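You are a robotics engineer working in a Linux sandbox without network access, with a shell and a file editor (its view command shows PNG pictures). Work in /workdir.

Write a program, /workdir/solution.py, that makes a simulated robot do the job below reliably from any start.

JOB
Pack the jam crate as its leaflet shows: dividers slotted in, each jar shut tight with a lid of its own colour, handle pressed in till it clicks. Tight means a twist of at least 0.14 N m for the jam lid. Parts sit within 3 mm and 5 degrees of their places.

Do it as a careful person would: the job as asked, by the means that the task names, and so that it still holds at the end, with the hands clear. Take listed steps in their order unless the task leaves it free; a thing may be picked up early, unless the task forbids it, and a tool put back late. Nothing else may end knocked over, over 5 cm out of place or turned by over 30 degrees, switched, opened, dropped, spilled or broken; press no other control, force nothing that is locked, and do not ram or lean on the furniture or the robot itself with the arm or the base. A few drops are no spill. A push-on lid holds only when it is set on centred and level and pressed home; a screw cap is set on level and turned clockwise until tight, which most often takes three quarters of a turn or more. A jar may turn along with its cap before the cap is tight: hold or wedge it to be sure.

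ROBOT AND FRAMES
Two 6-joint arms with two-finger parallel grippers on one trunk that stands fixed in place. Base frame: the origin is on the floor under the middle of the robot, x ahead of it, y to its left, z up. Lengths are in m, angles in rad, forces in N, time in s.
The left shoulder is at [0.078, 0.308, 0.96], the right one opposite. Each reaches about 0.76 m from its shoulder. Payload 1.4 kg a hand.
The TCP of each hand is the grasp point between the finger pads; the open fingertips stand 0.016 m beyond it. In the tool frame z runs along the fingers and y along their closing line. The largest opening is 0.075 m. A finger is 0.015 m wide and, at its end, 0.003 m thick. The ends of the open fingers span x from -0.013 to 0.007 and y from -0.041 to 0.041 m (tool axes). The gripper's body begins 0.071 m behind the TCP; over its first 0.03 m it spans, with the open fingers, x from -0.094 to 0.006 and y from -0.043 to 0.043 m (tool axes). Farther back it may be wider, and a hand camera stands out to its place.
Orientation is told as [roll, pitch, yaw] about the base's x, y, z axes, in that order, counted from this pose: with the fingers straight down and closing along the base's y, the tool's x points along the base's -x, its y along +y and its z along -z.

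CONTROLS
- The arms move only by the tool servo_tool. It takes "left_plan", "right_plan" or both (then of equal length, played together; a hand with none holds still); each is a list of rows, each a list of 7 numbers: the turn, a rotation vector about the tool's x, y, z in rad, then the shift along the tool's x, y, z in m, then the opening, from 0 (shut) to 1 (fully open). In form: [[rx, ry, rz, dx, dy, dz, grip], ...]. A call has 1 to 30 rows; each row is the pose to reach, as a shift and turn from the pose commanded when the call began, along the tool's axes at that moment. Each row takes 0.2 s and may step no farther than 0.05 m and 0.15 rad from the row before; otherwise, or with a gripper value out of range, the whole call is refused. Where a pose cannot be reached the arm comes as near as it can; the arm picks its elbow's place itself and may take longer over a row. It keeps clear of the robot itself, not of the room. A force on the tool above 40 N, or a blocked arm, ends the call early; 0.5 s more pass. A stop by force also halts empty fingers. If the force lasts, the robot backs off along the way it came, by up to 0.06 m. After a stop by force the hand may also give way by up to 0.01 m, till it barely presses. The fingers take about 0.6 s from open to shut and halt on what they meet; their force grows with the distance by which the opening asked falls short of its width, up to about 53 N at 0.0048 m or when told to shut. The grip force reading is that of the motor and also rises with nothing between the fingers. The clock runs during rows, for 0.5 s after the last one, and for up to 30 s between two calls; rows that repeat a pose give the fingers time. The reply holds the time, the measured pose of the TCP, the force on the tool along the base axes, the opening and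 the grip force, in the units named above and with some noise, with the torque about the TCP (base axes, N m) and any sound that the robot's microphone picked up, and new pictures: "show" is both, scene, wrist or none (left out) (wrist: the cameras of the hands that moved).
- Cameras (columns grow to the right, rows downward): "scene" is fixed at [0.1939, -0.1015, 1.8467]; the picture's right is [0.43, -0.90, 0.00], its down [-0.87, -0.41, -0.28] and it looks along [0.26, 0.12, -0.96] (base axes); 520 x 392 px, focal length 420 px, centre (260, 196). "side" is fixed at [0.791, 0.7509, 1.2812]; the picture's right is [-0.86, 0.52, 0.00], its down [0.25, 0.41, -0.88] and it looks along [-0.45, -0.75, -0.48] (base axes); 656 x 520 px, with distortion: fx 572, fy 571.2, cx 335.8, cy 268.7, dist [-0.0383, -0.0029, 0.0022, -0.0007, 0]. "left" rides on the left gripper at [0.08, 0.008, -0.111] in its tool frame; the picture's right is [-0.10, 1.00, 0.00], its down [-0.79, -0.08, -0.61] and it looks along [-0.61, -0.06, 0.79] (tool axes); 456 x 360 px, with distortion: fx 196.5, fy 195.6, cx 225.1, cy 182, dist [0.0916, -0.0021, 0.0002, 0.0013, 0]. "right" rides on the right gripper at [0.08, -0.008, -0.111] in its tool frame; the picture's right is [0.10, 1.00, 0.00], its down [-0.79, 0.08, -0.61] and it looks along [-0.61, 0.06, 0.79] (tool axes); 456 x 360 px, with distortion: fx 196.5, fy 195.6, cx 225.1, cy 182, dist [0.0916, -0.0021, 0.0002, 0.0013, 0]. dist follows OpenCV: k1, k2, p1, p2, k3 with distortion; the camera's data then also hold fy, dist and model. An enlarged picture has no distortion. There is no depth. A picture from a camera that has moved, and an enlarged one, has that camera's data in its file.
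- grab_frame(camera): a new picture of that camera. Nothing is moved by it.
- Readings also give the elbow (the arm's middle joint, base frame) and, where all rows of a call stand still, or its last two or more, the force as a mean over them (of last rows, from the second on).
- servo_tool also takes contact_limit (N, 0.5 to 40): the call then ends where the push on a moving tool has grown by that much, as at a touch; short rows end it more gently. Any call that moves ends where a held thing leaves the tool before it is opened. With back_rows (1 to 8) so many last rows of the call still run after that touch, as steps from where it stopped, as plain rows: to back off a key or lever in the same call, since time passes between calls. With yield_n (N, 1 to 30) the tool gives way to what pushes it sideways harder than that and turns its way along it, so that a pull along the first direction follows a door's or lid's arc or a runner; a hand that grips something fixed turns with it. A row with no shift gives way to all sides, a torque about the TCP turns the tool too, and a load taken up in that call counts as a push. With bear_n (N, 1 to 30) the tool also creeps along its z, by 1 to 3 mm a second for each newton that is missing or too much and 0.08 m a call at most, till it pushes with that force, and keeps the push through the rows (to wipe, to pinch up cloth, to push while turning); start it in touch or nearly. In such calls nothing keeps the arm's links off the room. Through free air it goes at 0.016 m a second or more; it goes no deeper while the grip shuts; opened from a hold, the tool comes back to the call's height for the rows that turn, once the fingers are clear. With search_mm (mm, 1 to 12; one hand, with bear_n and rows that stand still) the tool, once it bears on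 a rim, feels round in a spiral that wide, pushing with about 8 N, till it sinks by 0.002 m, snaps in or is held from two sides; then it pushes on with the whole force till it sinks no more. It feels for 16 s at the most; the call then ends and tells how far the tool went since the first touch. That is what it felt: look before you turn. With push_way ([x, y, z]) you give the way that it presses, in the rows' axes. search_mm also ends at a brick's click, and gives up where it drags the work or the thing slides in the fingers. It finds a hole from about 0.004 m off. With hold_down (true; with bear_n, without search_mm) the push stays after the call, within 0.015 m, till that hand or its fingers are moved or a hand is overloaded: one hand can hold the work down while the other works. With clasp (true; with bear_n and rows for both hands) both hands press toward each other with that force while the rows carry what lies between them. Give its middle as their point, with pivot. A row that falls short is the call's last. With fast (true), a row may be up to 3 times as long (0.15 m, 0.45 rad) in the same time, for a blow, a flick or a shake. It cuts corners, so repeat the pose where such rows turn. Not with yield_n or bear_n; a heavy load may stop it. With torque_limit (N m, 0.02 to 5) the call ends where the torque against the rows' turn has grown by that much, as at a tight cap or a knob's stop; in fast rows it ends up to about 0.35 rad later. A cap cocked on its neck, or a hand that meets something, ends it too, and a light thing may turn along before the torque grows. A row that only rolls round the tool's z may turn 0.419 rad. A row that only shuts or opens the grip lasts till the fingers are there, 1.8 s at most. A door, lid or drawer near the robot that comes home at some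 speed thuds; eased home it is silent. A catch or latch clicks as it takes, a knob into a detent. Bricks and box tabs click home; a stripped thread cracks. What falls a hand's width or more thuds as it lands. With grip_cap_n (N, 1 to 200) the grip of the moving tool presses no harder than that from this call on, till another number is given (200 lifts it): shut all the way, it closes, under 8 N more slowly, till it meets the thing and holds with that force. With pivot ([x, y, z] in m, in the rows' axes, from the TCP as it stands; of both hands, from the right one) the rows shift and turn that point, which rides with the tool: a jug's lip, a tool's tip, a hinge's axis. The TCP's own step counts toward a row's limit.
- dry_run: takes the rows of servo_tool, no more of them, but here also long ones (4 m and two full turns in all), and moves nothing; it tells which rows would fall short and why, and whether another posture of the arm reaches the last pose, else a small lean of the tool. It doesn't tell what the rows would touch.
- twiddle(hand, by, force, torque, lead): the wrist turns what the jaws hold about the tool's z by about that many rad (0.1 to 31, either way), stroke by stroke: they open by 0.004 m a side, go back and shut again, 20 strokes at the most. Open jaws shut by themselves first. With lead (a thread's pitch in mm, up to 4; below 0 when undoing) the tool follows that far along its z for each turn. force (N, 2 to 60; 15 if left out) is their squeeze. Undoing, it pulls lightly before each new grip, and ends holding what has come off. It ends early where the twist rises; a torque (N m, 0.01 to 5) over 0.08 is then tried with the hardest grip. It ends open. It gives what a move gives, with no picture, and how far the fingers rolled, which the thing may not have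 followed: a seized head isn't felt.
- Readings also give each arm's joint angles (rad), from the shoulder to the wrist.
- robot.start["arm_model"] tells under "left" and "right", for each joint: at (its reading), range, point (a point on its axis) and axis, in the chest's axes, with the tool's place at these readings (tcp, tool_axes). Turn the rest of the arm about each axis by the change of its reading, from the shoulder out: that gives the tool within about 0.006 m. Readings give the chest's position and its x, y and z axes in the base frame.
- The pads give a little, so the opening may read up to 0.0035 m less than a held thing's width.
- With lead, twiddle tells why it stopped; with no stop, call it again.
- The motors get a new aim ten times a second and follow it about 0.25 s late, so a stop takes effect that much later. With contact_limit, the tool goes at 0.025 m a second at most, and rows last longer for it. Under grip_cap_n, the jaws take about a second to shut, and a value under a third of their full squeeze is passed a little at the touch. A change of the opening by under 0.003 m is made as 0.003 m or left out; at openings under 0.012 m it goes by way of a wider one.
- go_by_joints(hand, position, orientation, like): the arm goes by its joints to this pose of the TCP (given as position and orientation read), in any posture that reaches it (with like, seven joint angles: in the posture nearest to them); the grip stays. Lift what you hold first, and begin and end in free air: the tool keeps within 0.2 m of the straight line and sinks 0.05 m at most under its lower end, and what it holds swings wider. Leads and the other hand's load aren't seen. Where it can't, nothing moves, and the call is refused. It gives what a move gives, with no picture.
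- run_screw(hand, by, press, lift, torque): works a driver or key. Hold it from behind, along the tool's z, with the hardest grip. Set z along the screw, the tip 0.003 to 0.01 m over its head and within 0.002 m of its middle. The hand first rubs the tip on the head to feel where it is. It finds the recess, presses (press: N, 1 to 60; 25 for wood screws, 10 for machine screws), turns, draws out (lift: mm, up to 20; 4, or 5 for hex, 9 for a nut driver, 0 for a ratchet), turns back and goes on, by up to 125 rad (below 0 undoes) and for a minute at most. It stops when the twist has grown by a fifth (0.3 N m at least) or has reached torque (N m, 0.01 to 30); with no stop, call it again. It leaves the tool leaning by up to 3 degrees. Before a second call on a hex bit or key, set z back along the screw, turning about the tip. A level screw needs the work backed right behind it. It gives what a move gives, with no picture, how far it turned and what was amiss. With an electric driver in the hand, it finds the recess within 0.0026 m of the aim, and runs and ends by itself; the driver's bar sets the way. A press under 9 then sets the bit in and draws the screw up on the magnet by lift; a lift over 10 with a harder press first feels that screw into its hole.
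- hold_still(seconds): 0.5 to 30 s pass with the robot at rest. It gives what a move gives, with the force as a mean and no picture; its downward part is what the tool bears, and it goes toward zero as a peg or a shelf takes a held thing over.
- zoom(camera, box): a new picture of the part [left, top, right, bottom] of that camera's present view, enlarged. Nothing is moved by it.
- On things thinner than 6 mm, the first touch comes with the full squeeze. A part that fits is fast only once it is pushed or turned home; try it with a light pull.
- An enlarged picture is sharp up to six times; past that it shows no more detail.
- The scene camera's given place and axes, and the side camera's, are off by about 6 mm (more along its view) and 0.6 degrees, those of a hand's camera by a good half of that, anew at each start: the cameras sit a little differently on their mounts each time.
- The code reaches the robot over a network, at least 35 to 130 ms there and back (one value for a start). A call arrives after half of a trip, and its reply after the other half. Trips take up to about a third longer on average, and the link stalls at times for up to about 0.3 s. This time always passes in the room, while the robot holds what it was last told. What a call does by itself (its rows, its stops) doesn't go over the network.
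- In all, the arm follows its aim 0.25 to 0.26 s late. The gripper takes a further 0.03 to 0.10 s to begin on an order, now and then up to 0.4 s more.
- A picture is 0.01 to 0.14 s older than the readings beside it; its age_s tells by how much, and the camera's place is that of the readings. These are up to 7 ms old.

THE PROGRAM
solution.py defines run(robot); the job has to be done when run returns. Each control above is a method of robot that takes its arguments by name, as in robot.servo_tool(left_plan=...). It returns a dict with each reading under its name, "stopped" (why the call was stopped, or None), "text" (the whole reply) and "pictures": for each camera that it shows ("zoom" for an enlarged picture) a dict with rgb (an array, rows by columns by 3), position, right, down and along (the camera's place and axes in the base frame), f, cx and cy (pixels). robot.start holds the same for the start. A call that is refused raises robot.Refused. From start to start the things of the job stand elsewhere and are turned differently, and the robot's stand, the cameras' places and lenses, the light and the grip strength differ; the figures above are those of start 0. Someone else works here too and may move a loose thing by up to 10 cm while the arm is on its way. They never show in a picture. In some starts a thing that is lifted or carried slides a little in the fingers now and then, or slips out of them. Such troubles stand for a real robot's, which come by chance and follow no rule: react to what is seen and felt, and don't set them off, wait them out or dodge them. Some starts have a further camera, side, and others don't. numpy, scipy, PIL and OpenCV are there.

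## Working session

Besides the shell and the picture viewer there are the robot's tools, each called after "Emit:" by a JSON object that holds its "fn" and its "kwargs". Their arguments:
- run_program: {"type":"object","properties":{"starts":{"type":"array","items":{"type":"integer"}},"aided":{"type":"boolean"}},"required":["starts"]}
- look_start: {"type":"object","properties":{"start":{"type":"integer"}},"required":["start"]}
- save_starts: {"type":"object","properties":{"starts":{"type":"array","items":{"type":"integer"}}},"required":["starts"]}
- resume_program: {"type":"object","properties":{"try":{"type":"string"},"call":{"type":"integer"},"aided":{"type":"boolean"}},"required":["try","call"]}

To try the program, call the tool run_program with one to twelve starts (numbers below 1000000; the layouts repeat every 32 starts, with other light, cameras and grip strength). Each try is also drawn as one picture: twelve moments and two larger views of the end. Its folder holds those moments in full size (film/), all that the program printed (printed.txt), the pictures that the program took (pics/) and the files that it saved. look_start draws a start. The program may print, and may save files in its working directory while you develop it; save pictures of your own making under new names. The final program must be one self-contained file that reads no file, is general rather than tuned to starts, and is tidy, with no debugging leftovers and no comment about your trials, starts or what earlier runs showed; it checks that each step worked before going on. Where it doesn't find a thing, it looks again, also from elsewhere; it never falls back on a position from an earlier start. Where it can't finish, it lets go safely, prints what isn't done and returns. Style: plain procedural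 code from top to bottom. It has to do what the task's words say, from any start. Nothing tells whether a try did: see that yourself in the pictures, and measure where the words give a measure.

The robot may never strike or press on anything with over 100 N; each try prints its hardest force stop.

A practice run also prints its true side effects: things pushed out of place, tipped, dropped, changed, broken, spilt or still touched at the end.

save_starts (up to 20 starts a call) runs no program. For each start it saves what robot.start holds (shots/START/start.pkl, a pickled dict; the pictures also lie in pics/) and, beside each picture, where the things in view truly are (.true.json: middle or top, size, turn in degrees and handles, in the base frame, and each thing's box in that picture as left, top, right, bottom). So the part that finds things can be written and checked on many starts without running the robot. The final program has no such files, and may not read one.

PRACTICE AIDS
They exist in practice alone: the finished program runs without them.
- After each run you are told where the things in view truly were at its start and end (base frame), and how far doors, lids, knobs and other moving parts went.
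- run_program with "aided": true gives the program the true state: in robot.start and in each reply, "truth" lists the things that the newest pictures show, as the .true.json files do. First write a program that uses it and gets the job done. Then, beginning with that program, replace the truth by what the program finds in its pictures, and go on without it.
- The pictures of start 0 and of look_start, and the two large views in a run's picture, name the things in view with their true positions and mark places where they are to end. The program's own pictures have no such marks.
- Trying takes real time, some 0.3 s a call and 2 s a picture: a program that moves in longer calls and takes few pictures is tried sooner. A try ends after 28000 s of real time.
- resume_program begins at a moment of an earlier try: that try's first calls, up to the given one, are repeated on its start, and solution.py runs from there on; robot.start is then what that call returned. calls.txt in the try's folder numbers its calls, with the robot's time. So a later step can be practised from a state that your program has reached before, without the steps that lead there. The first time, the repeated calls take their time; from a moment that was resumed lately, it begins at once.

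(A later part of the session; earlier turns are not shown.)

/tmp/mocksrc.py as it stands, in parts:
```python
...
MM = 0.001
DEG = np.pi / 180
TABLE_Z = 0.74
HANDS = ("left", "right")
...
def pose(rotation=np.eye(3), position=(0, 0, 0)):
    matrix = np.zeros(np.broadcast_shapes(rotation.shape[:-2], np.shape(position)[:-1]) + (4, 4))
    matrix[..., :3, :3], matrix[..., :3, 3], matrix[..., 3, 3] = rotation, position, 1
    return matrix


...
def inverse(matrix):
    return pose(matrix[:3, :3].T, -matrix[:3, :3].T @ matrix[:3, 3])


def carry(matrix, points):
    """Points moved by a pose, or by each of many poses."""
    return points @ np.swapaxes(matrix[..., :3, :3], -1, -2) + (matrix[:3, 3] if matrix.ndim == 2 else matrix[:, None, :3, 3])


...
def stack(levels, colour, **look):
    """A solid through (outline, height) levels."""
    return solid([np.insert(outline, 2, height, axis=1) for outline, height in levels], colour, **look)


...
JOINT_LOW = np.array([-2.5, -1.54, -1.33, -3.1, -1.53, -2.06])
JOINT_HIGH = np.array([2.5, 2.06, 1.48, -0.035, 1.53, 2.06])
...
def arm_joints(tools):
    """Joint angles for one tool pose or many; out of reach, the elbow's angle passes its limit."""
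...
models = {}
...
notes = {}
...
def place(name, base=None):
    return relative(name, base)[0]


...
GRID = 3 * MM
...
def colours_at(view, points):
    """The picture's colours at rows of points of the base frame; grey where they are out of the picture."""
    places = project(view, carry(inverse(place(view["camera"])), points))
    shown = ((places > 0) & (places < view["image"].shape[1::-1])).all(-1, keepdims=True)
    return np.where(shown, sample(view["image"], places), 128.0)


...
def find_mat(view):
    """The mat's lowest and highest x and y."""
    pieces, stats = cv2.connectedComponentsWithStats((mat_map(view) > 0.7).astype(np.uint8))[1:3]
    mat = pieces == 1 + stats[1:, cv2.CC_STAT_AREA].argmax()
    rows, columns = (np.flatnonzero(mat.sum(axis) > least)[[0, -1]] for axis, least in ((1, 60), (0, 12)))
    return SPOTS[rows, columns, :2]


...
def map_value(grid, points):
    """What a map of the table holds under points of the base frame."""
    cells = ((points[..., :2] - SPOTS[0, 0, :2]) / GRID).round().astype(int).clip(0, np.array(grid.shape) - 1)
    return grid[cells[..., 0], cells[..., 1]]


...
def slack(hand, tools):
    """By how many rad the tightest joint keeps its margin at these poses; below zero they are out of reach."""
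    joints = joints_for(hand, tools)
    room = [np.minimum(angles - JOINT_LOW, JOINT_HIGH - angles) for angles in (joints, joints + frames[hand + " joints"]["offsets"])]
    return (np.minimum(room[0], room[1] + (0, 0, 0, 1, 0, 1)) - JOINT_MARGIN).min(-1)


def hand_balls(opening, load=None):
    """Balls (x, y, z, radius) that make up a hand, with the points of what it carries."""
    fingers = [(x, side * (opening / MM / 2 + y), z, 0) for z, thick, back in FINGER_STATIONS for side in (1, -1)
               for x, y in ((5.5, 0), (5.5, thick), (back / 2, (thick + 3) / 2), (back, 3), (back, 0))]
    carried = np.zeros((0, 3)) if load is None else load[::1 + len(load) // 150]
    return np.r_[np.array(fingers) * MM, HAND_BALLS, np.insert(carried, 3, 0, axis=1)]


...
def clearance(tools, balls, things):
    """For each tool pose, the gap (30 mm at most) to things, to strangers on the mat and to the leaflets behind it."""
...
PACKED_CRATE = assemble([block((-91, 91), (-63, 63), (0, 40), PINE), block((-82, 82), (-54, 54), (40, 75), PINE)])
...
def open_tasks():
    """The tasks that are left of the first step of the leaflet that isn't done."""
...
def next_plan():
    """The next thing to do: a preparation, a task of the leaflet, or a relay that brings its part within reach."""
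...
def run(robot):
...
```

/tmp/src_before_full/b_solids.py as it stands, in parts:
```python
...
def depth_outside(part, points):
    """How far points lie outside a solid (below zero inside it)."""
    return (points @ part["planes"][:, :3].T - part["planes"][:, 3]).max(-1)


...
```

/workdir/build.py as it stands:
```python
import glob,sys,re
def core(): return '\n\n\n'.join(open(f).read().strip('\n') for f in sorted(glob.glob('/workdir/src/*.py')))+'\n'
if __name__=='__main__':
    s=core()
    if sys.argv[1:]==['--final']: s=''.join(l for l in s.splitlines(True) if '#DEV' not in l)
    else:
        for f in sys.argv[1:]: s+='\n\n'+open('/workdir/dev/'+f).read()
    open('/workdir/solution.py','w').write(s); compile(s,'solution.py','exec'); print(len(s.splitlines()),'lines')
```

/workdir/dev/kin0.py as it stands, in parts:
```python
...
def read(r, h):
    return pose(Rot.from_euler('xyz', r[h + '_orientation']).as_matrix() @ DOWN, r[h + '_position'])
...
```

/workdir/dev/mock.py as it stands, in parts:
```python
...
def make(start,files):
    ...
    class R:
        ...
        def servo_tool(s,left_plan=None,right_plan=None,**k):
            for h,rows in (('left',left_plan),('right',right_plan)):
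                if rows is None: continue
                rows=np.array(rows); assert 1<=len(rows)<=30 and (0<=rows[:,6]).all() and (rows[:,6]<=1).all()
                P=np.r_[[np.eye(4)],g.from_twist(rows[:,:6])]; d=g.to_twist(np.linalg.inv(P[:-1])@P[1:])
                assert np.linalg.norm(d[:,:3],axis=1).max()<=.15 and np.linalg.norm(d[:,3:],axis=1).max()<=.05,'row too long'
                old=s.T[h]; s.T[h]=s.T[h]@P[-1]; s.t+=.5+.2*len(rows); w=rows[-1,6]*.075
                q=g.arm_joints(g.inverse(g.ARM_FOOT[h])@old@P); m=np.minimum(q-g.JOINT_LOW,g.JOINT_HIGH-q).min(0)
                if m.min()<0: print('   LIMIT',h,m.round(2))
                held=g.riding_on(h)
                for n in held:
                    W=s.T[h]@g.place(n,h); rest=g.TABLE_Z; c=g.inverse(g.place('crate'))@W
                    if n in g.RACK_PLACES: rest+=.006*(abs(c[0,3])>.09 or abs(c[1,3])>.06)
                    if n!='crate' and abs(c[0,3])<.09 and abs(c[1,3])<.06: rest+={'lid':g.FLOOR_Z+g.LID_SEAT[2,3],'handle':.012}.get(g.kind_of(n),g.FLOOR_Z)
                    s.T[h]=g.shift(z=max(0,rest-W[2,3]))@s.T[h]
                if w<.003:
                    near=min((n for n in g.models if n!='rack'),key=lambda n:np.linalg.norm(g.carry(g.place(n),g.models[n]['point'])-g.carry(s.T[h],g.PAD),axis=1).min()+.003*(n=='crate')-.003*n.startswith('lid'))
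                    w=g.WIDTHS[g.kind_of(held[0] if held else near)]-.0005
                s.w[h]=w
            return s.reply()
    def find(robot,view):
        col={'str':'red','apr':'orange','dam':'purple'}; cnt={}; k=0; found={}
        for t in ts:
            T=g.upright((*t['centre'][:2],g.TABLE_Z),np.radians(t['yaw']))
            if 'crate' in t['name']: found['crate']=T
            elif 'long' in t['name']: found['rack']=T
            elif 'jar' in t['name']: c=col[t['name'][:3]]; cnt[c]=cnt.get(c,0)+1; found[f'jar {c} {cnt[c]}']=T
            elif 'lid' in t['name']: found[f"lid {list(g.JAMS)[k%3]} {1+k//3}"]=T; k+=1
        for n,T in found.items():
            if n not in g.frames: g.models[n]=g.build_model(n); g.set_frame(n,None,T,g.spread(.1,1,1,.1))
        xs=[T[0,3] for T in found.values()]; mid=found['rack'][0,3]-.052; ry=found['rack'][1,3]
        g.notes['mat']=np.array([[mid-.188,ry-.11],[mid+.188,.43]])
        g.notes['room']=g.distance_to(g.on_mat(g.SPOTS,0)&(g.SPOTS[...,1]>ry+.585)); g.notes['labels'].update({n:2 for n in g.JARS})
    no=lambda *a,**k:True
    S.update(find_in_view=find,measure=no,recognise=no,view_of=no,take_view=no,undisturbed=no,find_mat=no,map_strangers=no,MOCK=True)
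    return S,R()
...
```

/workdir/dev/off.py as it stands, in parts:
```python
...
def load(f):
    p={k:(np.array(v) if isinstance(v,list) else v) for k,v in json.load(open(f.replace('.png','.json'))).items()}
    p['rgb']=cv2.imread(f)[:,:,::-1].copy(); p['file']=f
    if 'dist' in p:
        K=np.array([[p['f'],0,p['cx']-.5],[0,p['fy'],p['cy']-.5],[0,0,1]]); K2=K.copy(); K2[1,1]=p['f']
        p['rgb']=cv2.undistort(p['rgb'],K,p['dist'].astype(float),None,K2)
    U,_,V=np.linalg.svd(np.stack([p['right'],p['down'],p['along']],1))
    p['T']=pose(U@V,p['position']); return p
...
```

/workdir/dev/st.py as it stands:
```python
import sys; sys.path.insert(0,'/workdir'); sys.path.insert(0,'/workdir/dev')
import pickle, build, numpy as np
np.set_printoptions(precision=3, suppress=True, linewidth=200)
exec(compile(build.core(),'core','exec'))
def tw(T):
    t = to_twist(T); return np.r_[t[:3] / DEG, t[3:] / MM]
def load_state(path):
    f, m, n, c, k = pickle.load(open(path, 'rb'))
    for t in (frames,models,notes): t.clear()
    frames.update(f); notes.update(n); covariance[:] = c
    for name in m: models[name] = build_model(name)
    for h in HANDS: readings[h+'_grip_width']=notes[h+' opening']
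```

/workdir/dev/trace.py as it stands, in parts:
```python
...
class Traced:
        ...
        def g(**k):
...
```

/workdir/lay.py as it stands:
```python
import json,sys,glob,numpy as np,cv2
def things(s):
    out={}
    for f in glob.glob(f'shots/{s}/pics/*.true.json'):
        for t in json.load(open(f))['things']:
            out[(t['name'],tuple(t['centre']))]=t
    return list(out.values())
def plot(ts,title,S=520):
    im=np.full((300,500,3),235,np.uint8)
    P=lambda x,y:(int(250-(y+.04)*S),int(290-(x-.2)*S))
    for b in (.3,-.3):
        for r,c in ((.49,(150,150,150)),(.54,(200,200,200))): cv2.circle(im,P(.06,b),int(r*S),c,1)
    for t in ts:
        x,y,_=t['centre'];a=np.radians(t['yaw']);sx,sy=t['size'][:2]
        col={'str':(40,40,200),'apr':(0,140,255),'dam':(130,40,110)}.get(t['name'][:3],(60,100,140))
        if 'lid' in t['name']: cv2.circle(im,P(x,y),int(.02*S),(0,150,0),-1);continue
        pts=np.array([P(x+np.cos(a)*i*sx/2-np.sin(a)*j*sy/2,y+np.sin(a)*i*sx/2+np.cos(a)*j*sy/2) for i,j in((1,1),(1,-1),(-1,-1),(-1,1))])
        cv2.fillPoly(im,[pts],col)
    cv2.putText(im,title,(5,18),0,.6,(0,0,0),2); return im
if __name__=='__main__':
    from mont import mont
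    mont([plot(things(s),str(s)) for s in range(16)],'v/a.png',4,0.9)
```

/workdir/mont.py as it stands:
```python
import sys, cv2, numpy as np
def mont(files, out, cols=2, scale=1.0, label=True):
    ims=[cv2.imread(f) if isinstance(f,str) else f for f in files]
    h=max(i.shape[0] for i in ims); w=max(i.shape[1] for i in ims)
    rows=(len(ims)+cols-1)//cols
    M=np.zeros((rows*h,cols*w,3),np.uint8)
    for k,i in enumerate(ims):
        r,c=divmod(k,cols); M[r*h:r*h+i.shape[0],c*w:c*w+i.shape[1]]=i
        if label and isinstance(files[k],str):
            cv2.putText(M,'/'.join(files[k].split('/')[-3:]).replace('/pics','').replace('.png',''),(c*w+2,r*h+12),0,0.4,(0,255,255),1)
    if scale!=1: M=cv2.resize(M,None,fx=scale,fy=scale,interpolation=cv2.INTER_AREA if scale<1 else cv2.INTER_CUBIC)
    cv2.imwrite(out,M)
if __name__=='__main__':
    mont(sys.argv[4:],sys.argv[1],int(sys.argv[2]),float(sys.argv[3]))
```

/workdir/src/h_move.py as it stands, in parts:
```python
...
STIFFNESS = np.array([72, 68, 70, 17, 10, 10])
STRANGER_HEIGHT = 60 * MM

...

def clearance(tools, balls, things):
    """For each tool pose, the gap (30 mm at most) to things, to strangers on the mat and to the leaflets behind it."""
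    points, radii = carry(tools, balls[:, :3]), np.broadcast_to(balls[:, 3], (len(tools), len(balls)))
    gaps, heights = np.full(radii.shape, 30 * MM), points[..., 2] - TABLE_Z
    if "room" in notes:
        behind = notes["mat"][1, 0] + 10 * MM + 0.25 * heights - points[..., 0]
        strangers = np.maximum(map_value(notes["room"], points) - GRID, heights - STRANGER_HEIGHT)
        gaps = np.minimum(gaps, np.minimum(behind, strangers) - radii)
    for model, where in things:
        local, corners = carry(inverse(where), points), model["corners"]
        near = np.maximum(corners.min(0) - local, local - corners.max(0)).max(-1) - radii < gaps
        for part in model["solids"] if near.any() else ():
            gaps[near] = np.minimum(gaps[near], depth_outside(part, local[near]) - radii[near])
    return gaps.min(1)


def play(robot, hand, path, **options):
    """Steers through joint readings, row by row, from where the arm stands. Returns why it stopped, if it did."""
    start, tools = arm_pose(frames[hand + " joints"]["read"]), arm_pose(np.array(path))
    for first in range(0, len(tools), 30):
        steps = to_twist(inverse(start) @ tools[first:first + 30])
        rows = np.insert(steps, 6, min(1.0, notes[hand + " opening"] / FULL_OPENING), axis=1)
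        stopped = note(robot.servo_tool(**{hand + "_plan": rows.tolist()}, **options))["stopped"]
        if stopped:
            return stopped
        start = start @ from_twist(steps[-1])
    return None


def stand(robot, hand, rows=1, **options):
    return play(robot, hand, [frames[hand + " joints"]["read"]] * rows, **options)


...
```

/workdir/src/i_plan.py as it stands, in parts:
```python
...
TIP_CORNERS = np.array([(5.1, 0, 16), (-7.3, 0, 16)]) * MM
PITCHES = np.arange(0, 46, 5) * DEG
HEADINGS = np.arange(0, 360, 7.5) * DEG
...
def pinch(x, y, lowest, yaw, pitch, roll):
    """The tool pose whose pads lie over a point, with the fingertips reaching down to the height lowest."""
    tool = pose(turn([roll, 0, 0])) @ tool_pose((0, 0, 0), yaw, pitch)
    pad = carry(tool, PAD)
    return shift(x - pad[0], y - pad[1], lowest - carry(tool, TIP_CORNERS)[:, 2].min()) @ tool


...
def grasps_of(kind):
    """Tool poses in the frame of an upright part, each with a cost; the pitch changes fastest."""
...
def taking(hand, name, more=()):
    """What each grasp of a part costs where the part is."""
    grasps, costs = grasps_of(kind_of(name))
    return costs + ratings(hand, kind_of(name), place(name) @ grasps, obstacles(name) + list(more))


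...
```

```bash
cd /workdir && grep -B6 SETBACK /tmp/mock4/trace.txt | cut -c1-150; cat > t4.py <<'EOF'
exec(open('/workdir/dev/st.py').read())
import cProfile,pstats
def say(*a): pass
load_state('/tmp/mock4/state0203.pkl')
t=open_tasks()[0]; g=grasps_of('lid')[0][:10]
tools=(place(t['base'])@t['homes'][:,None]@g[3:4]).reshape(-1,4,4)
for n in models:
    c=clearance(tools,hand_balls(.0537),[(models[n],place(n))])/MM
    if c.min()<12: print(n,c.round(0))
print(slack('right',tools).round(2))
cProfile.run('next_plan()','/tmp/prof'); pstats.Stats('/tmp/prof').sort_stats('cumtime').print_stats(14)
EOF
python3 t4.py | cut -c1-200 | grep -v '^$'
```

```text
[284 402s] turn 45 [-0.  0. 56.] [0, 0, 0] 0.00
[285 403s] turn 52 [-0.  0. 56.] [0, 0, 0] 0.00
[286 404s] turn 60 [-0.  0. 56.] [0, 0, 0] 0.00
[287 405s] turn 68 [-0.  0. 56.] [0, 0, 0] 0.00
[288 406s] turn 75 [-0.  0. 56.] [0, 0, 0] 0.00
[292 411s] width 0.0335
[293 411s] SETBACK 1 False
jar red 1 [1. 1. 1. 1. 1. 1. 1. 1. 1. 1. 1. 1. 1. 1. 1. 1. 1. 1. 1. 1. 1. 1. 1. 1. 1. 1. 1. 1. 1. 1. 1. 1. 1. 1. 1. 1. 1. 1. 1. 1. 1. 1. 1. 1. 1. 1. 1. 1.]
jar red 2 [1. 1. 1. 1. 1. 1. 1. 1. 1. 1. 1. 1. 1. 1. 1. 1. 1. 1. 1. 1. 1. 1. 1. 1. 1. 1. 1. 1. 1. 1. 1. 1. 1. 1. 1. 1. 1. 1. 1. 1. 1. 1. 1. 1. 1. 1. 1. 1.]
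jar orange 1 [1. 1. 1. 1. 1. 1. 1. 1. 1. 1. 1. 1. 1. 1. 1. 1. 1. 1. 1. 1. 1. 1. 1. 1. 1. 1. 1. 1. 1. 1. 1. 1. 1. 1. 1. 1. 1. 1. 1. 1. 1. 1. 1. 1. 1. 1. 1. 1.]
jar orange 2 [ 1.  1.  1.  1.  1.  1.  1.  1.  1.  1.  1.  1.  1.  1. 12. 28. 30. 30. 30. 30. 30. 28. 12.  1.  1.  1.  1.  1.  1.  1.  1.  1.  1.  1.  1.  1.  1.  1.  4. 13. 26. 30. 30. 30. 26. 13.  1
[-0.2  -0.07  0.02  0.07  0.11  0.16  0.2   0.23  0.26  0.29  0.32  0.34  0.36  0.37  0.38  0.39  0.39  0.39  0.38  0.37  0.36  0.35  0.32  0.3   0.27  0.24  0.21  0.17  0.13  0.08  0.03 -0.02 -0.15
 -0.28 -0.41 -0.54 -0.67 -0.8  -0.93 -1.05 -1.18 -1.1  -0.97 -0.85 -0.72 -0.59 -0.46 -0.33]
Sat Dec 26 18:06:49 2026    /tmp/prof
         1490312 function calls (1352532 primitive calls) in 19.152 seconds
   Ordered by: cumulative time
   List reduced from 165 to 14 due to restriction <14>
   ncalls  tottime  percall  cumtime  percall filename:lineno(function)
        1    0.000    0.000   19.152   19.152 {built-in method builtins.exec}
        1    0.000    0.000   19.152   19.152 <string>:1(<module>)
        1    0.003    0.003   19.152   19.152 core:1581(next_plan)
      312    0.106    0.000   17.711    0.057 core:1111(ratings)
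      298    5.391    0.018   17.312    0.058 core:930(clearance)
       12    0.056    0.005   16.661    1.388 core:1198(plan_relay)
    58144    9.239    0.000    9.239    0.000 {method 'reduce' of 'numpy.ufunc' objects}
    26710    0.013    0.000    8.725    0.000 {method 'max' of 'numpy.ndarray' objects}
       48    0.001    0.000    2.727    0.057 core:1139(onward)
       48    0.004    0.000    2.725    0.057 core:1127(finishing)
    18638    0.770    0.000    2.564    0.000 core:127(depth_outside)
5210/5198    0.006    0.000    2.520    0.000 {built-in method builtins.min}
    26/14    0.000    0.000    2.489    0.178 core:1155(cheapest)
```

```bash
cd /workdir && python3 - <<'EOF'
f='/workdir/src/h_move.py'
s=open(f).read()
a=s.index('def clearance('); b=s.index('def play(')
s=s[:a]+'''def clearance(tools, balls, things):
    """For each tool pose, the gap (up to AMPLE) to things, to strangers on the mat and to the leaflets behind it."""
    points, radii = carry(tools, balls[:, :3]).reshape(-1, 3), np.tile(balls[:, 3], len(tools))
    x, y, z = points.T.copy()
    gaps = np.full(len(points), AMPLE)
    if "room" in notes:
        behind = notes["mat"][1, 0] + 10 * MM + 0.25 * (z - TABLE_Z) - x
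        strangers = np.maximum(map_value(notes["room"], points) - GRID, z - TABLE_Z - STRANGER_HEIGHT)
        gaps = np.minimum(gaps, np.minimum(behind, strangers) - radii)
    for model, where in things:
        corners = carry(where, model["corners"])
        middle, half = (corners.max(0) + corners.min(0)) / 2, np.ptp(corners, axis=0) / 2 + AMPLE
        near = np.flatnonzero(z - radii < middle[2] + half[2])
        near = near[np.maximum(np.abs(x[near] - middle[0]) - half[0], np.abs(y[near] - middle[1]) - half[1]) < radii[near]]
        local = carry(inverse(where), points[near])
        for part in model["solids"] if len(near) else ():
            if np.ptp(part["corners"][:, 2]) > 0.5 * MM:
                gaps[near] = np.minimum(gaps[near], depth_outside(part, local) - radii[near])
    return gaps.reshape(len(tools), -1).min(1)


'''+s[b:]
s=s.replace('STRANGER_HEIGHT = 60 * MM','STRANGER_HEIGHT, AMPLE = 60 * MM, 15 * MM')
open(f,'w').write(s)
f='/workdir/src/b_solids.py'
s=open(f).read()
s=s.replace('''    return (points @ part["planes"][:, :3].T - part["planes"][:, 3]).max(-1)''','''    return (part["planes"][:, :3] @ points.T - part["planes"][:, 3:]).max(0)''')
open(f,'w').write(s)
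f='/workdir/dev/mock.py'
s=open(f).read().replace("-.003*n.startswith('lid')","-.008*n.startswith('lid')"); open(f,'w').write(s)
EOF
python3 t4.py | cut -c1-200 | grep -v '^$' | head -16
cat > dev/plans.sh <<'EOF'
#!/bin/bash
# compact plan list of a trace
awk '/PLAN/{for(i=1;i<=NF;i++) if($i=="->"){n=$4" "substr($5,1,1)$6; sub(/->/,"",n); to=$(i+1)} ; for(i=1;i<=NF;i++){ if($i=="cost"){c=$(i+1);h=substr($(i-1),1,1)} if($i=="pitch")p=$(i+1)}; printf "%s%s %s%s/%s, ", n, (to=="None"?"*":""), h, c, p} /SETBACK|DROPPED|LOST|MISSING|SLIPPED|no route/{$1="";$2=""; printf "<%s >", $0} END{print ""}' $1 | sed 's/ d1/1/;s/ d2/2/;s/long d/long/;s/crate -[A-Za-z]*/CRATE/g;s/handle -crate/handle/g;s/jar /J/g;s/lid /L/g'
EOF
chmod +x dev/plans.sh
(python3 dev/mock.py - 0 1 2 3 4 5 6 7 > /tmp/m1.txt &  python3 dev/mock.py - 8 9 10 11 12 13 14 15 > /tmp/m2.txt; wait); cat /tmp/m1.txt /tmp/m2.txt | grep -v packed | cut -c1-200 | uniq -c | head -50; for s in $(seq 0 15); do echo -n "$s: "; dev/plans.sh /tmp/mock$s/trace.txt; done
```

```text
jar red 1 [9. 9. 8. 7. 6. 7. 7. 7. 6. 7. 8. 9. 9. 9. 8. 7. 6. 7. 7. 7. 6. 7. 8. 9. 9. 9. 8. 7. 6. 7. 7. 7. 6. 7. 8. 9. 9. 9. 8. 7. 6. 7. 7. 7. 6. 7. 8. 9.]
jar red 2 [ 9.  7.  7.  8. 10. 11. 11. 14. 15. 15. 15. 15. 15. 15. 15. 15. 15. 14. 11. 11.  9.  7.  7.  8.  9.  9.  9.  9.  9. 11. 13. 14. 15. 15. 15. 15. 15. 15. 15. 15. 15. 14. 13. 11.  9.  9.  9.  
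jar orange 1 [15. 15. 15. 15. 15. 14. 13. 10.  9.  8.  8.  9.  9.  7.  7.  7.  9. 11. 11. 14. 15. 15. 15. 15. 15. 15. 15. 15. 15. 14. 11. 11.  9.  7.  7.  7.  9.  9.  9.  8.  9. 10. 13. 14. 15. 15. 15
[-0.2  -0.07  0.02  0.07  0.11  0.16  0.2   0.23  0.26  0.29  0.32  0.34  0.36  0.37  0.38  0.39  0.39  0.39  0.38  0.37  0.36  0.35  0.32  0.3   0.27  0.24  0.21  0.17  0.13  0.08  0.03 -0.02 -0.15
 -0.28 -0.41 -0.54 -0.67 -0.8  -0.93 -1.05 -1.18 -1.1  -0.97 -0.85 -0.72 -0.59 -0.46 -0.33]
Sat Dec 26 18:07:15 2026    /tmp/prof
         398483 function calls (345219 primitive calls) in 0.510 seconds
   Ordered by: cumulative time
   List reduced from 148 to 14 due to restriction <14>
   ncalls  tottime  percall  cumtime  percall filename:lineno(function)
        1    0.000    0.000    0.509    0.509 {built-in method builtins.exec}
        1    0.000    0.000    0.509    0.509 <string>:1(<module>)
        1    0.000    0.000    0.509    0.509 core:1586(next_plan)
     13/1    0.000    0.000    0.502    0.502 core:1160(cheapest)
     13/1    0.000    0.000    0.502    0.502 {built-in method builtins.min}
    45/13    0.000    0.000    0.502    0.039 core:1161(<genexpr>)
      1 Not done: short divider 1, short divider 2, long divider, jar red 1, jar red 2, jar orange 1, jar orange 2, jar purple 1, jar purple 2, lid red 1, lid red 2, lid orange 1, lid orange 2, lid purple 1, 
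      1 start 0 sim 455 s real 6 s
      1 Not done: long divider, jar red 1, jar red 2, jar orange 1, jar orange 2, jar purple 1, jar purple 2, lid red 1, lid red 2, lid orange 1, lid orange 2, lid purple 1, lid purple 2, handle
      1 start 1 sim 466 s real 9 s
      1 start 2 sim 605 s real 11 s
      1 start 3 sim 627 s real 13 s
      1 start 4 sim 583 s real 11 s
      1 Not done: handle
      1 start 5 sim 961 s real 13 s
      1 Not done: handle
      1 start 6 sim 935 s real 12 s
      1 start 7 sim 609 s real 11 s
      1 start 8 sim 600 s real 9 s
      1 Not done: handle
      1 start 9 sim 973 s real 15 s
      1 Not done: handle
      1 start 10 sim 999 s real 13 s
      1    LIMIT left [ 1.8  0.9  0.4 -0.   1.3  1.2]
      1    LIMIT left [ 1.8  0.9  0.2 -0.2  1.3  1.2]
      1    LIMIT left [ 1.8  1.2  0.2 -0.2  1.3  1.2]
      1    LIMIT left [ 1.8  0.9  0.4 -0.   1.3  1.2]
      1    LIMIT left [ 1.8  0.9  0.2 -0.2  1.3  1.2]
      1    LIMIT left [ 1.8  1.2  0.2 -0.2  1.3  1.2]
      1    LIMIT left [ 1.8  0.9  0.4 -0.   1.3  1.2]
      1    LIMIT left [ 1.8  0.9  0.2 -0.2  1.3  1.2]
      1    LIMIT left [ 1.8  1.2  0.2 -0.2  1.3  1.2]
      1 Not done: handle
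      1 start 11 sim 695 s real 13 s
      1 start 12 sim 627 s real 12 s
      1 Not done: long divider, jar red 1, jar red 2, jar orange 1, jar orange 2, jar purple 1, jar purple 2, lid red 1, lid red 2, lid orange 1, lid orange 2, lid purple 1, lid purple 2, handle
      1 start 13 sim 527 s real 11 s
      1 Not done: handle
      1 start 14 sim 1018 s real 15 s
      1 Not done: handle
      1 start 15 sim 965 s real 9 s
0: Lr1* r5.0/10, Lr2* r5.0/10, Lp2* r5.0/10, CRATE* r1.4/15, short1 r1.9/10, <  SETBACK 1 False >short d1 r0.9/10, <  SETBACK 2 False >short d1 r0.9/10, <  SETBACK 3 False >short d1 r0.9/10, <  SETBACK 4 False >short d1 r0.9/10, <  SETBACK 5 False >short d1 r0.9/10, <  SETBACK 6 False >short d1 r0.9/10, <  SETBACK 7 False >short d1 r0.9/10, <  SETBACK 8 False >short d1 r0.9/10, <  SETBACK 9 False >short d1 r0.9/10, <  SETBACK 10 False >short d1 r0.9/10, <  SETBACK 11 False >short d1 r0.9/10, <  SETBACK 12 False >short d1 r0.9/10, <  SETBACK 13 False >short d1 r0.9/10, <  SETBACK 14 False >
1: Lr2* r5.0/10, CRATE* r0.0/10, short1 r1.9/10, short2 r1.9/10, long r3.1/7, <  SETBACK 1 False >long d r0.9/10, <  SETBACK 2 False >long d r0.9/10, <  SETBACK 3 False >long d r0.9/10, <  SETBACK 4 False >long d r0.9/10, <  SETBACK 5 False >long d r0.9/10, <  SETBACK 6 False >long d r0.9/10, <  SETBACK 7 False >long d r0.9/10, <  SETBACK 8 False >long d r0.9/10, <  SETBACK 9 False >long d r0.9/10, <  SETBACK 10 False >long d r0.9/10, <  SETBACK 11 False >long d r0.9/10, <  SETBACK 12 False >long d r0.9/10, <  SETBACK 13 False >long d r0.9/10, <  SETBACK 14 False >
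2: Lp1* l5.0/10, CRATE* l0.0/10, short1 r2.1/15, <  SETBACK 1 False >short d1 l0.9/10, short2 r1.9/10, long r3.1/7, Jr1 l0.0/10, Jo1 l0.2/15, Jo2 l0.0/10, Jr2 l1.3/20, Jp2 l1.6/25, Jp1 l1.6/25, Lo1 r0.1/10, Lp1 r0.1/10, Lp2 l1.7/15, Lo2 l1.8/15, Lr1 l6.7/40, Lr2 r31.6/40, handle r0.7/20, 
3: Lr1* r5.0/10, Lr2* r5.0/10, Lp2* r5.0/10, Lp1* l5.6/15, CRATE* l2.6/25, short1 r2.1/15, short2 r2.1/15, long r3.7/16, Jp2 l0.2/15, Jr1 r0.3/15, Jr2 l0.7/20, Jo1 l0.7/20, Jo2 l0.0/10, Jp1 l2.8/30, Lr1 r0.1/10, Lo1 r0.3/10, Lr2 r0.3/10, Lp1 l0.4/15, Lp2 r1.7/15, Lo2 r1.9/15, handle r0.7/20, 
4: Lr2* r7.8/30, short1 r1.9/10, short2 r1.9/10, long r3.1/7, Jo1 r0.0/10, Jr1 r0.2/15, Jr2 l0.2/15, Jo2 l1.5/20, Jp1 r4.3/35, Jp2 l3.2/30, Lp2 r0.1/10, Lr1 r0.1/10, Lo2 r0.1/10, Lr2 r1.9/15, Lo1 r1.9/5, Lp1 r6.3/35, handle r0.0/10, 
5: CRATE* r0.0/10, short1 r1.9/10, short2 r1.9/10, long r3.1/7, Jr1 l0.6/15, Jr2 l0.0/10, Jo1 l1.6/25, Jo2 l0.2/15, Jp2 l3.0/30, Jp1 l2.8/30, Lp2 r0.1/10, Lo1 r0.1/10, Lr1 r0.6/15, Lr2 l1.0/20, Lo2 r2.2/15, Lp1 r3.4/30, handle r0.2/15, <  SETBACK 1 False >handle r0.2/15, <  SETBACK 2 False >handle r0.2/15, <  SETBACK 3 False >handle r0.2/15, <  SETBACK 4 False >handle r0.2/15, <  SETBACK 5 False >handle r0.2/15, <  SETBACK 6 False >handle r0.2/15, <  SETBACK 7 False >handle r0.2/15, <  SETBACK 8 False >handle r0.2/15, <  SETBACK 9 False >handle r0.2/15, <  SETBACK 10 False >handle r0.2/15, <  SETBACK 11 False >handle r0.2/15, <  SETBACK 12 False >handle r0.2/15, <  SETBACK 13 False >handle r0.2/15, <  SETBACK 14 False >
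6: short1 r1.9/10, short2 r1.9/10, long r3.1/7, Jo1 r0.2/15, Jr1 l0.7/20, Jr2 l0.0/10, Jo2 l0.7/20, Jp2 r2.4/25, Jp1 l1.6/25, Lr1 l0.1/10, Lp1 r0.1/10, Lo1 r0.3/15, Lo2 r1.6/5, Lr2 l2.2/20, Lp2 r3.9/25, handle r0.2/15, <  SETBACK 1 False >handle r0.2/15, <  SETBACK 2 False >handle r0.2/15, <  SETBACK 3 False >handle r0.2/15, <  SETBACK 4 False >handle r0.2/15, <  SETBACK 5 False >handle r0.2/15, <  SETBACK 6 False >handle r0.2/15, <  SETBACK 7 False >handle r0.2/15, <  SETBACK 8 False >handle r0.2/15, <  SETBACK 9 False >handle r0.2/15, <  SETBACK 10 False >handle r0.2/15, <  SETBACK 11 False >handle r0.2/15, <  SETBACK 12 False >handle r0.2/15, <  SETBACK 13 False >handle r0.2/15, <  SETBACK 14 False >
7: CRATE* l0.0/10, short1 r1.9/10, short2 r1.9/10, <  SETBACK 1 False >short d2 l0.9/10, long r3.1/11, Jr2 l0.0/10, Jr1 l0.1/10, Jo1 l0.2/15, Jo2 l0.0/10, Jp1 l1.6/25, Jp2 l0.2/15, Lr2 r0.1/10, Lo2 r0.1/10, Lp1 l0.3/15, Lr1 l1.6/10, Lp2 r1.8/15, Lo1 r2.0/10, handle r0.0/10, 
8: Lp1* r5.0/10, CRATE* r0.0/10, short1 r1.9/10, short2 r1.9/10, long r3.1/11, <  SETBACK 1 False >long d r0.9/10, Jr1 r0.7/20, Jr2 l0.7/20, Jp2 r2.8/30, Jp1 l5.2/35, Jo2 l5.3/35, Jo1 r6.2/40, Lp1 r0.1/10, Lr2 r0.1/10, Lp2 r0.3/10, Lo1 r0.6/10, Lr1 r1.0/20, Lo2 r1.7/10, handle r0.2/15, 
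9: Lr1* r5.0/10, CRATE* r0.0/10, short1 r1.9/10, short2 r1.9/10, long r3.1/7, Jp2 r0.2/15, Jr2 l1.6/25, Jr1 l0.2/15, Jo1 r3.0/30, Jo2 l1.6/25, Jp1 l4.3/35, Lp1 r0.1/10, Lr1 r0.1/10, Lp2 r0.1/10, Lr2 r0.5/15, Lo1 r0.6/10, Lo2 r1.5/10, handle r0.0/10, <  SETBACK 1 False >handle r0.0/10, <  SETBACK 2 False >handle r0.0/10, <  SETBACK 3 False >handle r0.0/10, <  SETBACK 4 False >handle r0.0/10, <  SETBACK 5 False >handle r0.0/10, <  SETBACK 6 False >handle r0.0/10, <  SETBACK 7 False >handle r0.0/10, <  SETBACK 8 False >handle r0.0/10, <  SETBACK 9 False >handle r0.0/10, <  SETBACK 10 False >handle r0.0/10, <  SETBACK 11 False >handle r0.0/10, <  SETBACK 12 False >handle r0.0/10, <  SETBACK 13 False >handle r0.0/10, <  SETBACK 14 False >
10: CRATE* r0.0/10, short1 r1.9/10, short2 r1.9/10, long r3.1/7, Jr1 r0.7/20, Jr2 l0.7/20, Jo1 r0.7/20, Jo2 r1.6/25, Jp2 r3.0/30, Jp1 l4.3/35, Lr1 r0.1/10, Lp1 r0.1/10, Lp2 r0.3/10, Lo1 r0.7/5, Lr2 r1.2/20, Lo2 r2.4/10, handle r0.0/10, <  SETBACK 1 False >handle r0.0/10, <  SETBACK 2 False >handle r0.0/10, <  SETBACK 3 False >handle r0.0/10, <  SETBACK 4 False >handle r0.0/10, <  SETBACK 5 False >handle r0.0/10, <  SETBACK 6 False >handle r0.0/10, <  SETBACK 7 False >handle r0.0/10, <  SETBACK 8 False >handle r0.0/10, <  SETBACK 9 False >handle r0.0/10, <  SETBACK 10 False >handle r0.0/10, <  SETBACK 11 False >handle r0.0/10, <  SETBACK 12 False >handle r0.0/10, <  SETBACK 13 False >handle r0.0/10, <  SETBACK 14 False >
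11: Jp2* r5.0/10, Lp2* l5.0/10, CRATE* l0.0/10, short1 r1.9/10, short2 r1.9/10, long r3.1/11, Jr1 l0.0/10, Jp2 r0.0/10, Jo1 l0.2/15, Jo2 l0.0/10, Jp1 l0.2/15, Jr2 l1.0/20, Lp2 r0.1/10, Lr1 l0.1/10, Lo1 r0.1/10, Lr2 l1.1/15, Lp1 l1.7/15, Lo2 r1.8/15, handle r0.2/15, <  SETBACK 1 False >handle l0.2/15, <  SETBACK 2 False ><  SETBACK 3 True ><  SETBACK 4 True ><  SETBACK 5 True ><  SETBACK 6 True ><  SETBACK 7 True ><  SETBACK 8 True ><  SETBACK 9 True ><  SETBACK 10 True ><  SETBACK 11 True ><  SETBACK 12 True ><  SETBACK 13 True ><  SETBACK 14 True >
12: Jr1* l5.0/10, Lr1* r5.0/10, CRATE* l0.2/15, short1 r1.9/10, short2 r1.9/10, <  SETBACK 1 False >short d2 l0.9/10, long r3.1/11, Jr1 l0.0/10, Jo1 l0.2/15, Jr2 l0.2/15, Jp1 l1.6/25, Jp2 l0.2/15, Jo2 l3.3/5, Lr1 r0.1/10, Lo1 r0.1/10, Lp2 l0.3/15, Lr2 r1.2/15, Lo2 r1.5/10, Lp1 r2.4/15, handle r0.0/10, 
13: Lr2* r5.0/10, Lp2* r5.0/10, Jr1* l5.9/15, Jp2* r11.3/30, CRATE* r1.7/20, short1 r2.1/15, <  SETBACK 1 False >short d1 r0.9/10, short2 r2.1/15, <  SETBACK 2 False >short d2 r0.9/10, long r3.6/16, <  SETBACK 3 False >long d r0.9/10, <  SETBACK 4 False >long d r0.9/10, <  SETBACK 5 False >long d r0.9/10, <  SETBACK 6 False >long d r0.9/10, <  SETBACK 7 False >long d r0.9/10, <  SETBACK 8 False >long d r0.9/10, <  SETBACK 9 False >long d r0.9/10, <  SETBACK 10 False >long d r0.9/10, <  SETBACK 11 False >long d r0.9/10, <  SETBACK 12 False >long d r0.9/10, <  SETBACK 13 False >long d r0.9/10, <  SETBACK 14 False >
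14: Jr1* r5.0/10, Lo1* r5.0/10, CRATE* r0.0/10, short1 r2.1/15, <  SETBACK 1 False >short d1 l0.9/10, short2 r2.1/15, <  SETBACK 2 False >short d2 r0.9/10, long r3.6/16, <  SETBACK 3 False >long d r0.9/10, Jr1 r0.9/20, Jr2 l1.6/25, Jo1 l1.6/25, Jo2 l0.2/15, Jp2 l3.0/30, Jp1 l5.6/35, Lr1 r0.1/10, Lo1 r0.3/15, Lo2 r1.2/10, Lr2 r3.1/20, Lp1 l3.4/25, Lp2 r9.7/40, handle r0.7/20, <  SETBACK 4 False >handle r0.2/15, <  SETBACK 5 False >handle r0.2/15, <  SETBACK 6 False >handle r0.2/15, <  SETBACK 7 False >handle r0.2/15, <  SETBACK 8 False >handle r0.2/15, <  SETBACK 9 False >handle r0.2/15, <  SETBACK 10 False >handle r0.2/15, <  SETBACK 11 False >handle r0.2/15, <  SETBACK 12 False >handle r0.2/15, <  SETBACK 13 False >handle r0.2/15, <  SETBACK 14 False >
15: CRATE* r0.0/10, short1 r1.9/10, short2 r1.9/10, long r3.1/7, Jo2 r0.2/15, Jr1 r0.7/20, Jo1 r1.6/25, Jr2 l2.3/25, Jp2 r6.2/40, Jp1 l6.4/40, Lo1 r0.1/10, Lr1 r0.1/10, Lp1 r0.4/15, Lo2 r1.6/10, Lr2 r2.3/15, Lp2 r2.4/20, handle r0.2/15, <  SETBACK 1 False >handle r0.0/10, <  SETBACK 2 False >handle r0.0/10, <  SETBACK 3 False >handle r0.0/10, <  SETBACK 4 False >handle r0.0/10, <  SETBACK 5 False >handle r0.0/10, <  SETBACK 6 False >handle r0.0/10, <  SETBACK 7 False >handle r0.0/10, <  SETBACK 8 False >handle r0.0/10, <  SETBACK 9 False >handle r0.0/10, <  SETBACK 10 False >handle r0.0/10, <  SETBACK 11 False >handle r0.0/10, <  SETBACK 12 False >handle r0.0/10, <  SETBACK 13 False >handle r0.0/10, <  SETBACK 14 False >
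```

```bash
cd /workdir && grep -B3 -m2 SETBACK /tmp/mock0/trace.txt | cut -c1-150; grep -B3 -m1 SETBACK /tmp/mock5/trace.txt | cut -c1-150; grep "PLAN lid red 2" /tmp/mock2/trace.txt;  cat > t4.py <<'EOF'
exec(open('/workdir/dev/st.py').read())
import glob
def say(*a): pass
fs=sorted(glob.glob('/tmp/mock2/state*.pkl'))
for f in (fs[2],fs[-3]):
    load_state(f); n='lid red 2'
    print(f,place(n)[:2,3],place('crate')[:2,3],notes['mat'])
    for h in HANDS: print(h,taking(h,n).reshape(48,10).min(0), taking(h,n,[(PACKED_CRATE,place('crate'))]).reshape(48,10).min(0))
EOF
python3 t4.py
```

```text
[81 129s] lower [ 0.  -0.  -0.   0.  -0.  29.3] lag 0.0 [0, 0, 0]
[83 132s] down [ -1.1   3.2  -0.  -15.4  -5.   -0. ] [0, 0, 0]
[86 134s] LEFT AT short divider 1 [ 0.   0.   0.  -3.1 -1.   0. ]
[86 134s] SETBACK 1 False
--
[98 153s] lower [-0.   0.   0.  -0.  -0.  29.3] lag 0.0 [0, 0, 0]
[100 156s] down [ -1.1   3.2  -0.  -15.4  -5.    0. ] [0, 0, 0]
[103 159s] LEFT AT short divider 1 [-0.  -0.   0.  -3.1 -1.   0. ]
[103 159s] SETBACK 2 False
[434 536s]    call servo_tool {} F [0, 0, 0] M [0, 0, 0.0] w 0.013300000000000001 None ['heard: snap']
[434 537s] press 8 [  4.1   2.8   0.1 -13.5  19.6  -2.8] [0, 0, 0]
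[437 540s] LEFT AT handle [ 0.   0.  -0.1 -2.6  3.4  0. ]
[437 540s] SETBACK 1 False
[410 526s] PLAN lid red 2 -> jar red 1 right cost 31.6 pitch 40 [0. 0.]
/tmp/mock2/state0042.pkl [ 0.648 -0.05 ] [0.449 0.011] [[ 0.277 -0.313]
 [ 0.653  0.43 ]]
left [inf inf inf inf inf inf inf inf inf inf] [inf inf inf inf inf inf inf inf inf inf]
right [   inf    inf    inf    inf    inf    inf    inf    inf 32.043    inf] [   inf    inf    inf    inf    inf    inf    inf    inf 32.043    inf]
/tmp/mock2/state0410.pkl [ 0.648 -0.05 ] [0.449 0.011] [[ 0.277 -0.313]
 [ 0.653  0.43 ]]
left [inf inf inf inf inf inf inf inf inf inf] [inf inf inf inf inf inf inf inf inf inf]
right [   inf    inf    inf    inf    inf    inf    inf    inf 29.598 30.625] [   inf    inf    inf    inf    inf    inf    inf    inf 29.598 30.625]
```

```bash
cd /workdir && cat > t4.py <<'EOF'
exec(open('/workdir/dev/st.py').read())
import glob
from lay import things
for low in (1.5,53.5):
  for p in range(30,71,5):
    g=pinch(0,0,low*MM,0,p*DEG,0); out=[]
    r=np.arange(.5,.8,.002); T=pose(position=np.c_[r,0*r,0*r-.22])@g; q=arm_joints(T)
    for m in (.42,.25,.05):
        ok=(q[:,2]-JOINT_LOW[2]>m)&(q[:,3]<JOINT_HIGH[3]-.0)&(q[:,1]<JOINT_HIGH[1]); out.append(r[ok].max() if ok.any() else 0)
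    k=np.flatnonzero(q[:,2]-JOINT_LOW[2]>.25)[-1]
    print(low,p,np.round(out,3),q[k,1:4].round(2),'cam h %.0f'%(carry(g,np.array([.08,0,-.111]))[2]*1000))
far=[]
for s in range(16):
    for t in things(s):
        if 'lid' in t['name'] or 'jar' in t['name']: far.append((round(min(np.hypot(t['centre'][0]-.06,t['centre'][1]-b) for b in (.3,-.3)),3),s,t['name'][-3:]))
print(sorted(far)[-14:])
EOF
python3 t4.py
```

```text
1.5 30 [0.61  0.618 0.622] [ 1.38 -1.06 -0.85] cam h 74
1.5 35 [0.632 0.638 0.642] [ 1.39 -1.03 -0.96] cam h 63
1.5 40 [0.652 0.658 0.662] [ 1.41 -1.04 -1.07] cam h 51
1.5 45 [0.67  0.678 0.68 ] [ 1.45 -1.08 -1.16] cam h 38
1.5 50 [0.686 0.694 0.698] [ 1.46 -1.04 -1.29] cam h 26
1.5 55 [0.702 0.71  0.714] [ 1.5  -1.06 -1.4 ] cam h 13
1.5 60 [0.716 0.724 0.728] [ 1.54 -1.07 -1.51] cam h 0
1.5 65 [0.728 0.734 0.738] [ 1.55 -1.03 -1.66] cam h -13
1.5 70 [0.736 0.744 0.748] [ 1.6  -1.06 -1.77] cam h -25
53.5 30 [0.604 0.612 0.616] [ 1.27 -1.04 -0.75] cam h 126
53.5 35 [0.626 0.634 0.638] [ 1.29 -1.05 -0.85] cam h 115
53.5 40 [0.648 0.654 0.658] [ 1.3  -1.03 -0.97] cam h 103
53.5 45 [0.668 0.674 0.678] [ 1.33 -1.03 -1.08] cam h 90
53.5 50 [0.686 0.694 0.698] [ 1.37 -1.07 -1.18] cam h 78
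53.5 55 [0.702 0.71  0.714] [ 1.39 -1.04 -1.31] cam h 65
53.5 60 [0.718 0.726 0.73 ] [ 1.43 -1.06 -1.42] cam h 52
53.5 65 [0.732 0.738 0.742] [ 1.45 -1.03 -1.56] cam h 39
53.5 70 [0.742 0.75  0.754] [ 1.5  -1.06 -1.66] cam h 27
[(np.float64(0.566), 4, 'lid'), (np.float64(0.57), 1, 'lid'), (np.float64(0.571), 13, 'jar'), (np.float64(0.576), 15, 'jar'), (np.float64(0.579), 5, 'jar'), (np.float64(0.581), 3, 'jar'), (np.float64(0.586), 5, 'lid'), (np.float64(0.604), 0, 'jar'), (np.float64(0.606), 0, 'jar'), (np.float64(0.612), 14, 'jar'), (np.float64(0.619), 8, 'jar'), (np.float64(0.622), 2, 'lid'), (np.float64(0.639), 2, 'lid'), (np.float64(0.642), 14, 'lid')]
```

```bash
cd /workdir && cat > t1.py <<'EOF'
exec(open('/workdir/dev/st.py').read())
from mont import mont
import glob
ims=[]
for s in (33,34,35,37,38,39,40,44):
    d=f'runs/017_start{s}'; load_state(glob.glob(d+'/state*.pkl')[0]); v=pickle.load(open(d+'/whole.pkl','rb'))
    m=find_mat(v); print(s,m.ravel(),np.ptp(m[:,0]).round(3),place('scene camera')[:3,3],place('rack')[:2,3]-[m[1,0],m[0,1]])
    x,y=np.meshgrid(m[1,0]+np.arange(.12,-.06,-.002),m[0,1]+np.arange(.95,-.03,-.002),indexing='ij')
    im=colours_at(v,np.stack([x,y,0*x+TABLE_Z],-1))[:,:,::-1].clip(0,255).astype(np.uint8).copy()
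    im[60,::4]=(0,255,0)
    for k in range(10): im[55:66,int((.95-k*.1)/.002)]=(0,0,255)
    ims.append(im)
mont(ims,'v/a.png',2,1.5)
EOF
python3 t1.py
```

```text
33 [ 0.297 -0.424  0.675  0.437] 0.378 [ 0.728 -0.209  2.119] [-0.127  0.102]
34 [ 0.285 -0.313  0.666  0.437] 0.381 [0.612 0.274 1.744] [-0.144  0.116]
35 [ 0.333 -0.322  0.714  0.437] 0.381 [ 0.22  -0.225  1.823] [-0.14   0.102]
37 [ 0.291 -0.361  0.666  0.437] 0.375 [0.674 0.204 1.724] [-0.14   0.102]
38 [ 0.246 -0.361  0.618  0.437] 0.372 [0.502 0.259 2.149] [-0.136  0.083]
39 [ 0.231 -0.319  0.609  0.437] 0.378 [-0.058 -0.256  2.088] [-0.122  0.104]
40 [ 0.294 -0.421  0.675  0.437] 0.381 [0.582 0.081 1.785] [-0.123  0.094]
44 [ 0.303 -0.364  0.678  0.437] 0.375 [0.764 0.089 1.722] [-0.13   0.072]
```

View /workdir/v/a.png

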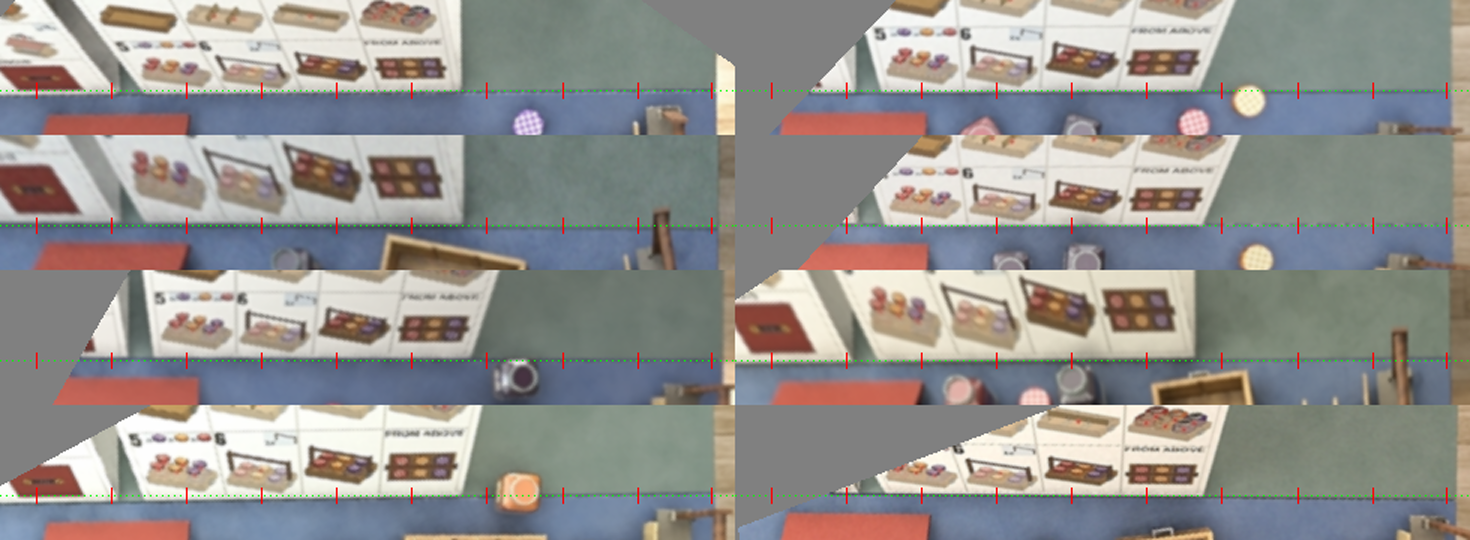

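```bash
cd /workdir && python3 - <<'EOF'
def sub(f,a,b):
    s=open(f).read(); assert s.count(a)==1,(f,a,s.count(a)); open(f,'w').write(s.replace(a,b))
sub('src/h_move.py','''        behind = notes["mat"][1, 0] + 10 * MM + 0.25 * (z - TABLE_Z) - x
''','''        behind = np.maximum(notes["mat"][1, 0] + LEAFLET_LEAN * (z - TABLE_Z) - x, notes["mat"][0, 1] + LEAFLET_START - y)
''')
sub('src/h_move.py','STRANGER_HEIGHT, AMPLE = 60 * MM, 15 * MM','STRANGER_HEIGHT, AMPLE = 60 * MM, 15 * MM\nLEAFLET_START, LEAFLET_LEAN = 0.32, 0.4  # along the mat\'s far edge from its right end; set-back per height')
sub('src/i_plan.py','np.arange(0, 46, 5)','np.arange(0, 51, 5)')
sub('dev/mock.py','MOCK=True','push_down=lambda r,h,f:g.stand(r,h),MOCK=True')
sub('dev/mock.py',"mid=found['rack'][0,3]-.052;","mid=found['rack'][0,3]-.056;")
sub('dev/mock.py',"[[mid-.188,ry-.11],","[[mid-.188,ry-.10],")
sub('dev/plans.sh',"sed 's/ d1/1/;s/ d2/2/;s/long d/long/;","sed 's/ d1/1/g;s/ d2/2/g;s/long d/long/g;s/SETBACK/SB/g;s/ False//g;")
EOF
(python3 dev/mock.py - 0 1 2 3 4 5 6 7 > /tmp/m1.txt &  python3 dev/mock.py - 8 9 10 11 12 13 14 15 > /tmp/m2.txt; wait); cat /tmp/m1.txt /tmp/m2.txt | grep -v -e packed -e ^start | cut -c1-200 | uniq -c | head -20; for s in $(seq 0 15); do echo -n "$s: "; dev/plans.sh /tmp/mock$s/trace.txt | tr ',' '\n' | grep -E '\*|<|[lr]([5-9]|[0-9][0-9])\.' | tr '\n' ',' | cut -c1-300; done; python3 build.py trace.py
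```

```text
0: Lr1* r5.0/10, Lr2* r5.0/10, Lp2* r5.0/10, CRATE* r1.4/15, Jo1 l5.8/35, Jr2 l5.9/35, Jp1* l9.3/35,
1: Lr2* r5.0/10, CRATE* r0.0/10, Jp2 l5.7/35,
2: Lp1* l5.0/10, CRATE* l0.0/10, Lr1 l6.7/40, Lr2 r8.7/40,
3: Lr1* r5.0/10, Lr2* r5.0/10, Lp2* r5.3/5, Lp1* l6.8/10, CRATE* l2.6/25,
4: Lr2* r7.1/25,
5: CRATE* r0.0/10,
6: 7: CRATE* l0.0/10,
8: Lp1* r5.0/10, CRATE* r0.0/10, Jp1 l5.2/35, Jo2 l5.3/35, Jo1 r6.2/40,
9: Lr1* r5.0/10, CRATE* r0.0/10,
10: CRATE* r0.0/10,
11: Jp2* l5.0/10, Lp2* l5.2/10, CRATE* l0.0/10,
12: Jr1* l5.0/10, Lr1* l5.0/10, CRATE* l0.2/15,
13: Lr2* r5.0/10, Lp2* r5.0/10, Jr1* l5.9/15, Jp2* r11.3/30, CRATE* r1.7/20,
14: Jr1* r5.0/10, Lo1* r5.0/10, CRATE* r0.0/10, Jp1 l5.6/35, Lp2 r9.6/40,
15: CRATE* r0.0/10, Jp2 r6.2/40, Jp1 l6.4/40,
1723 lines
```

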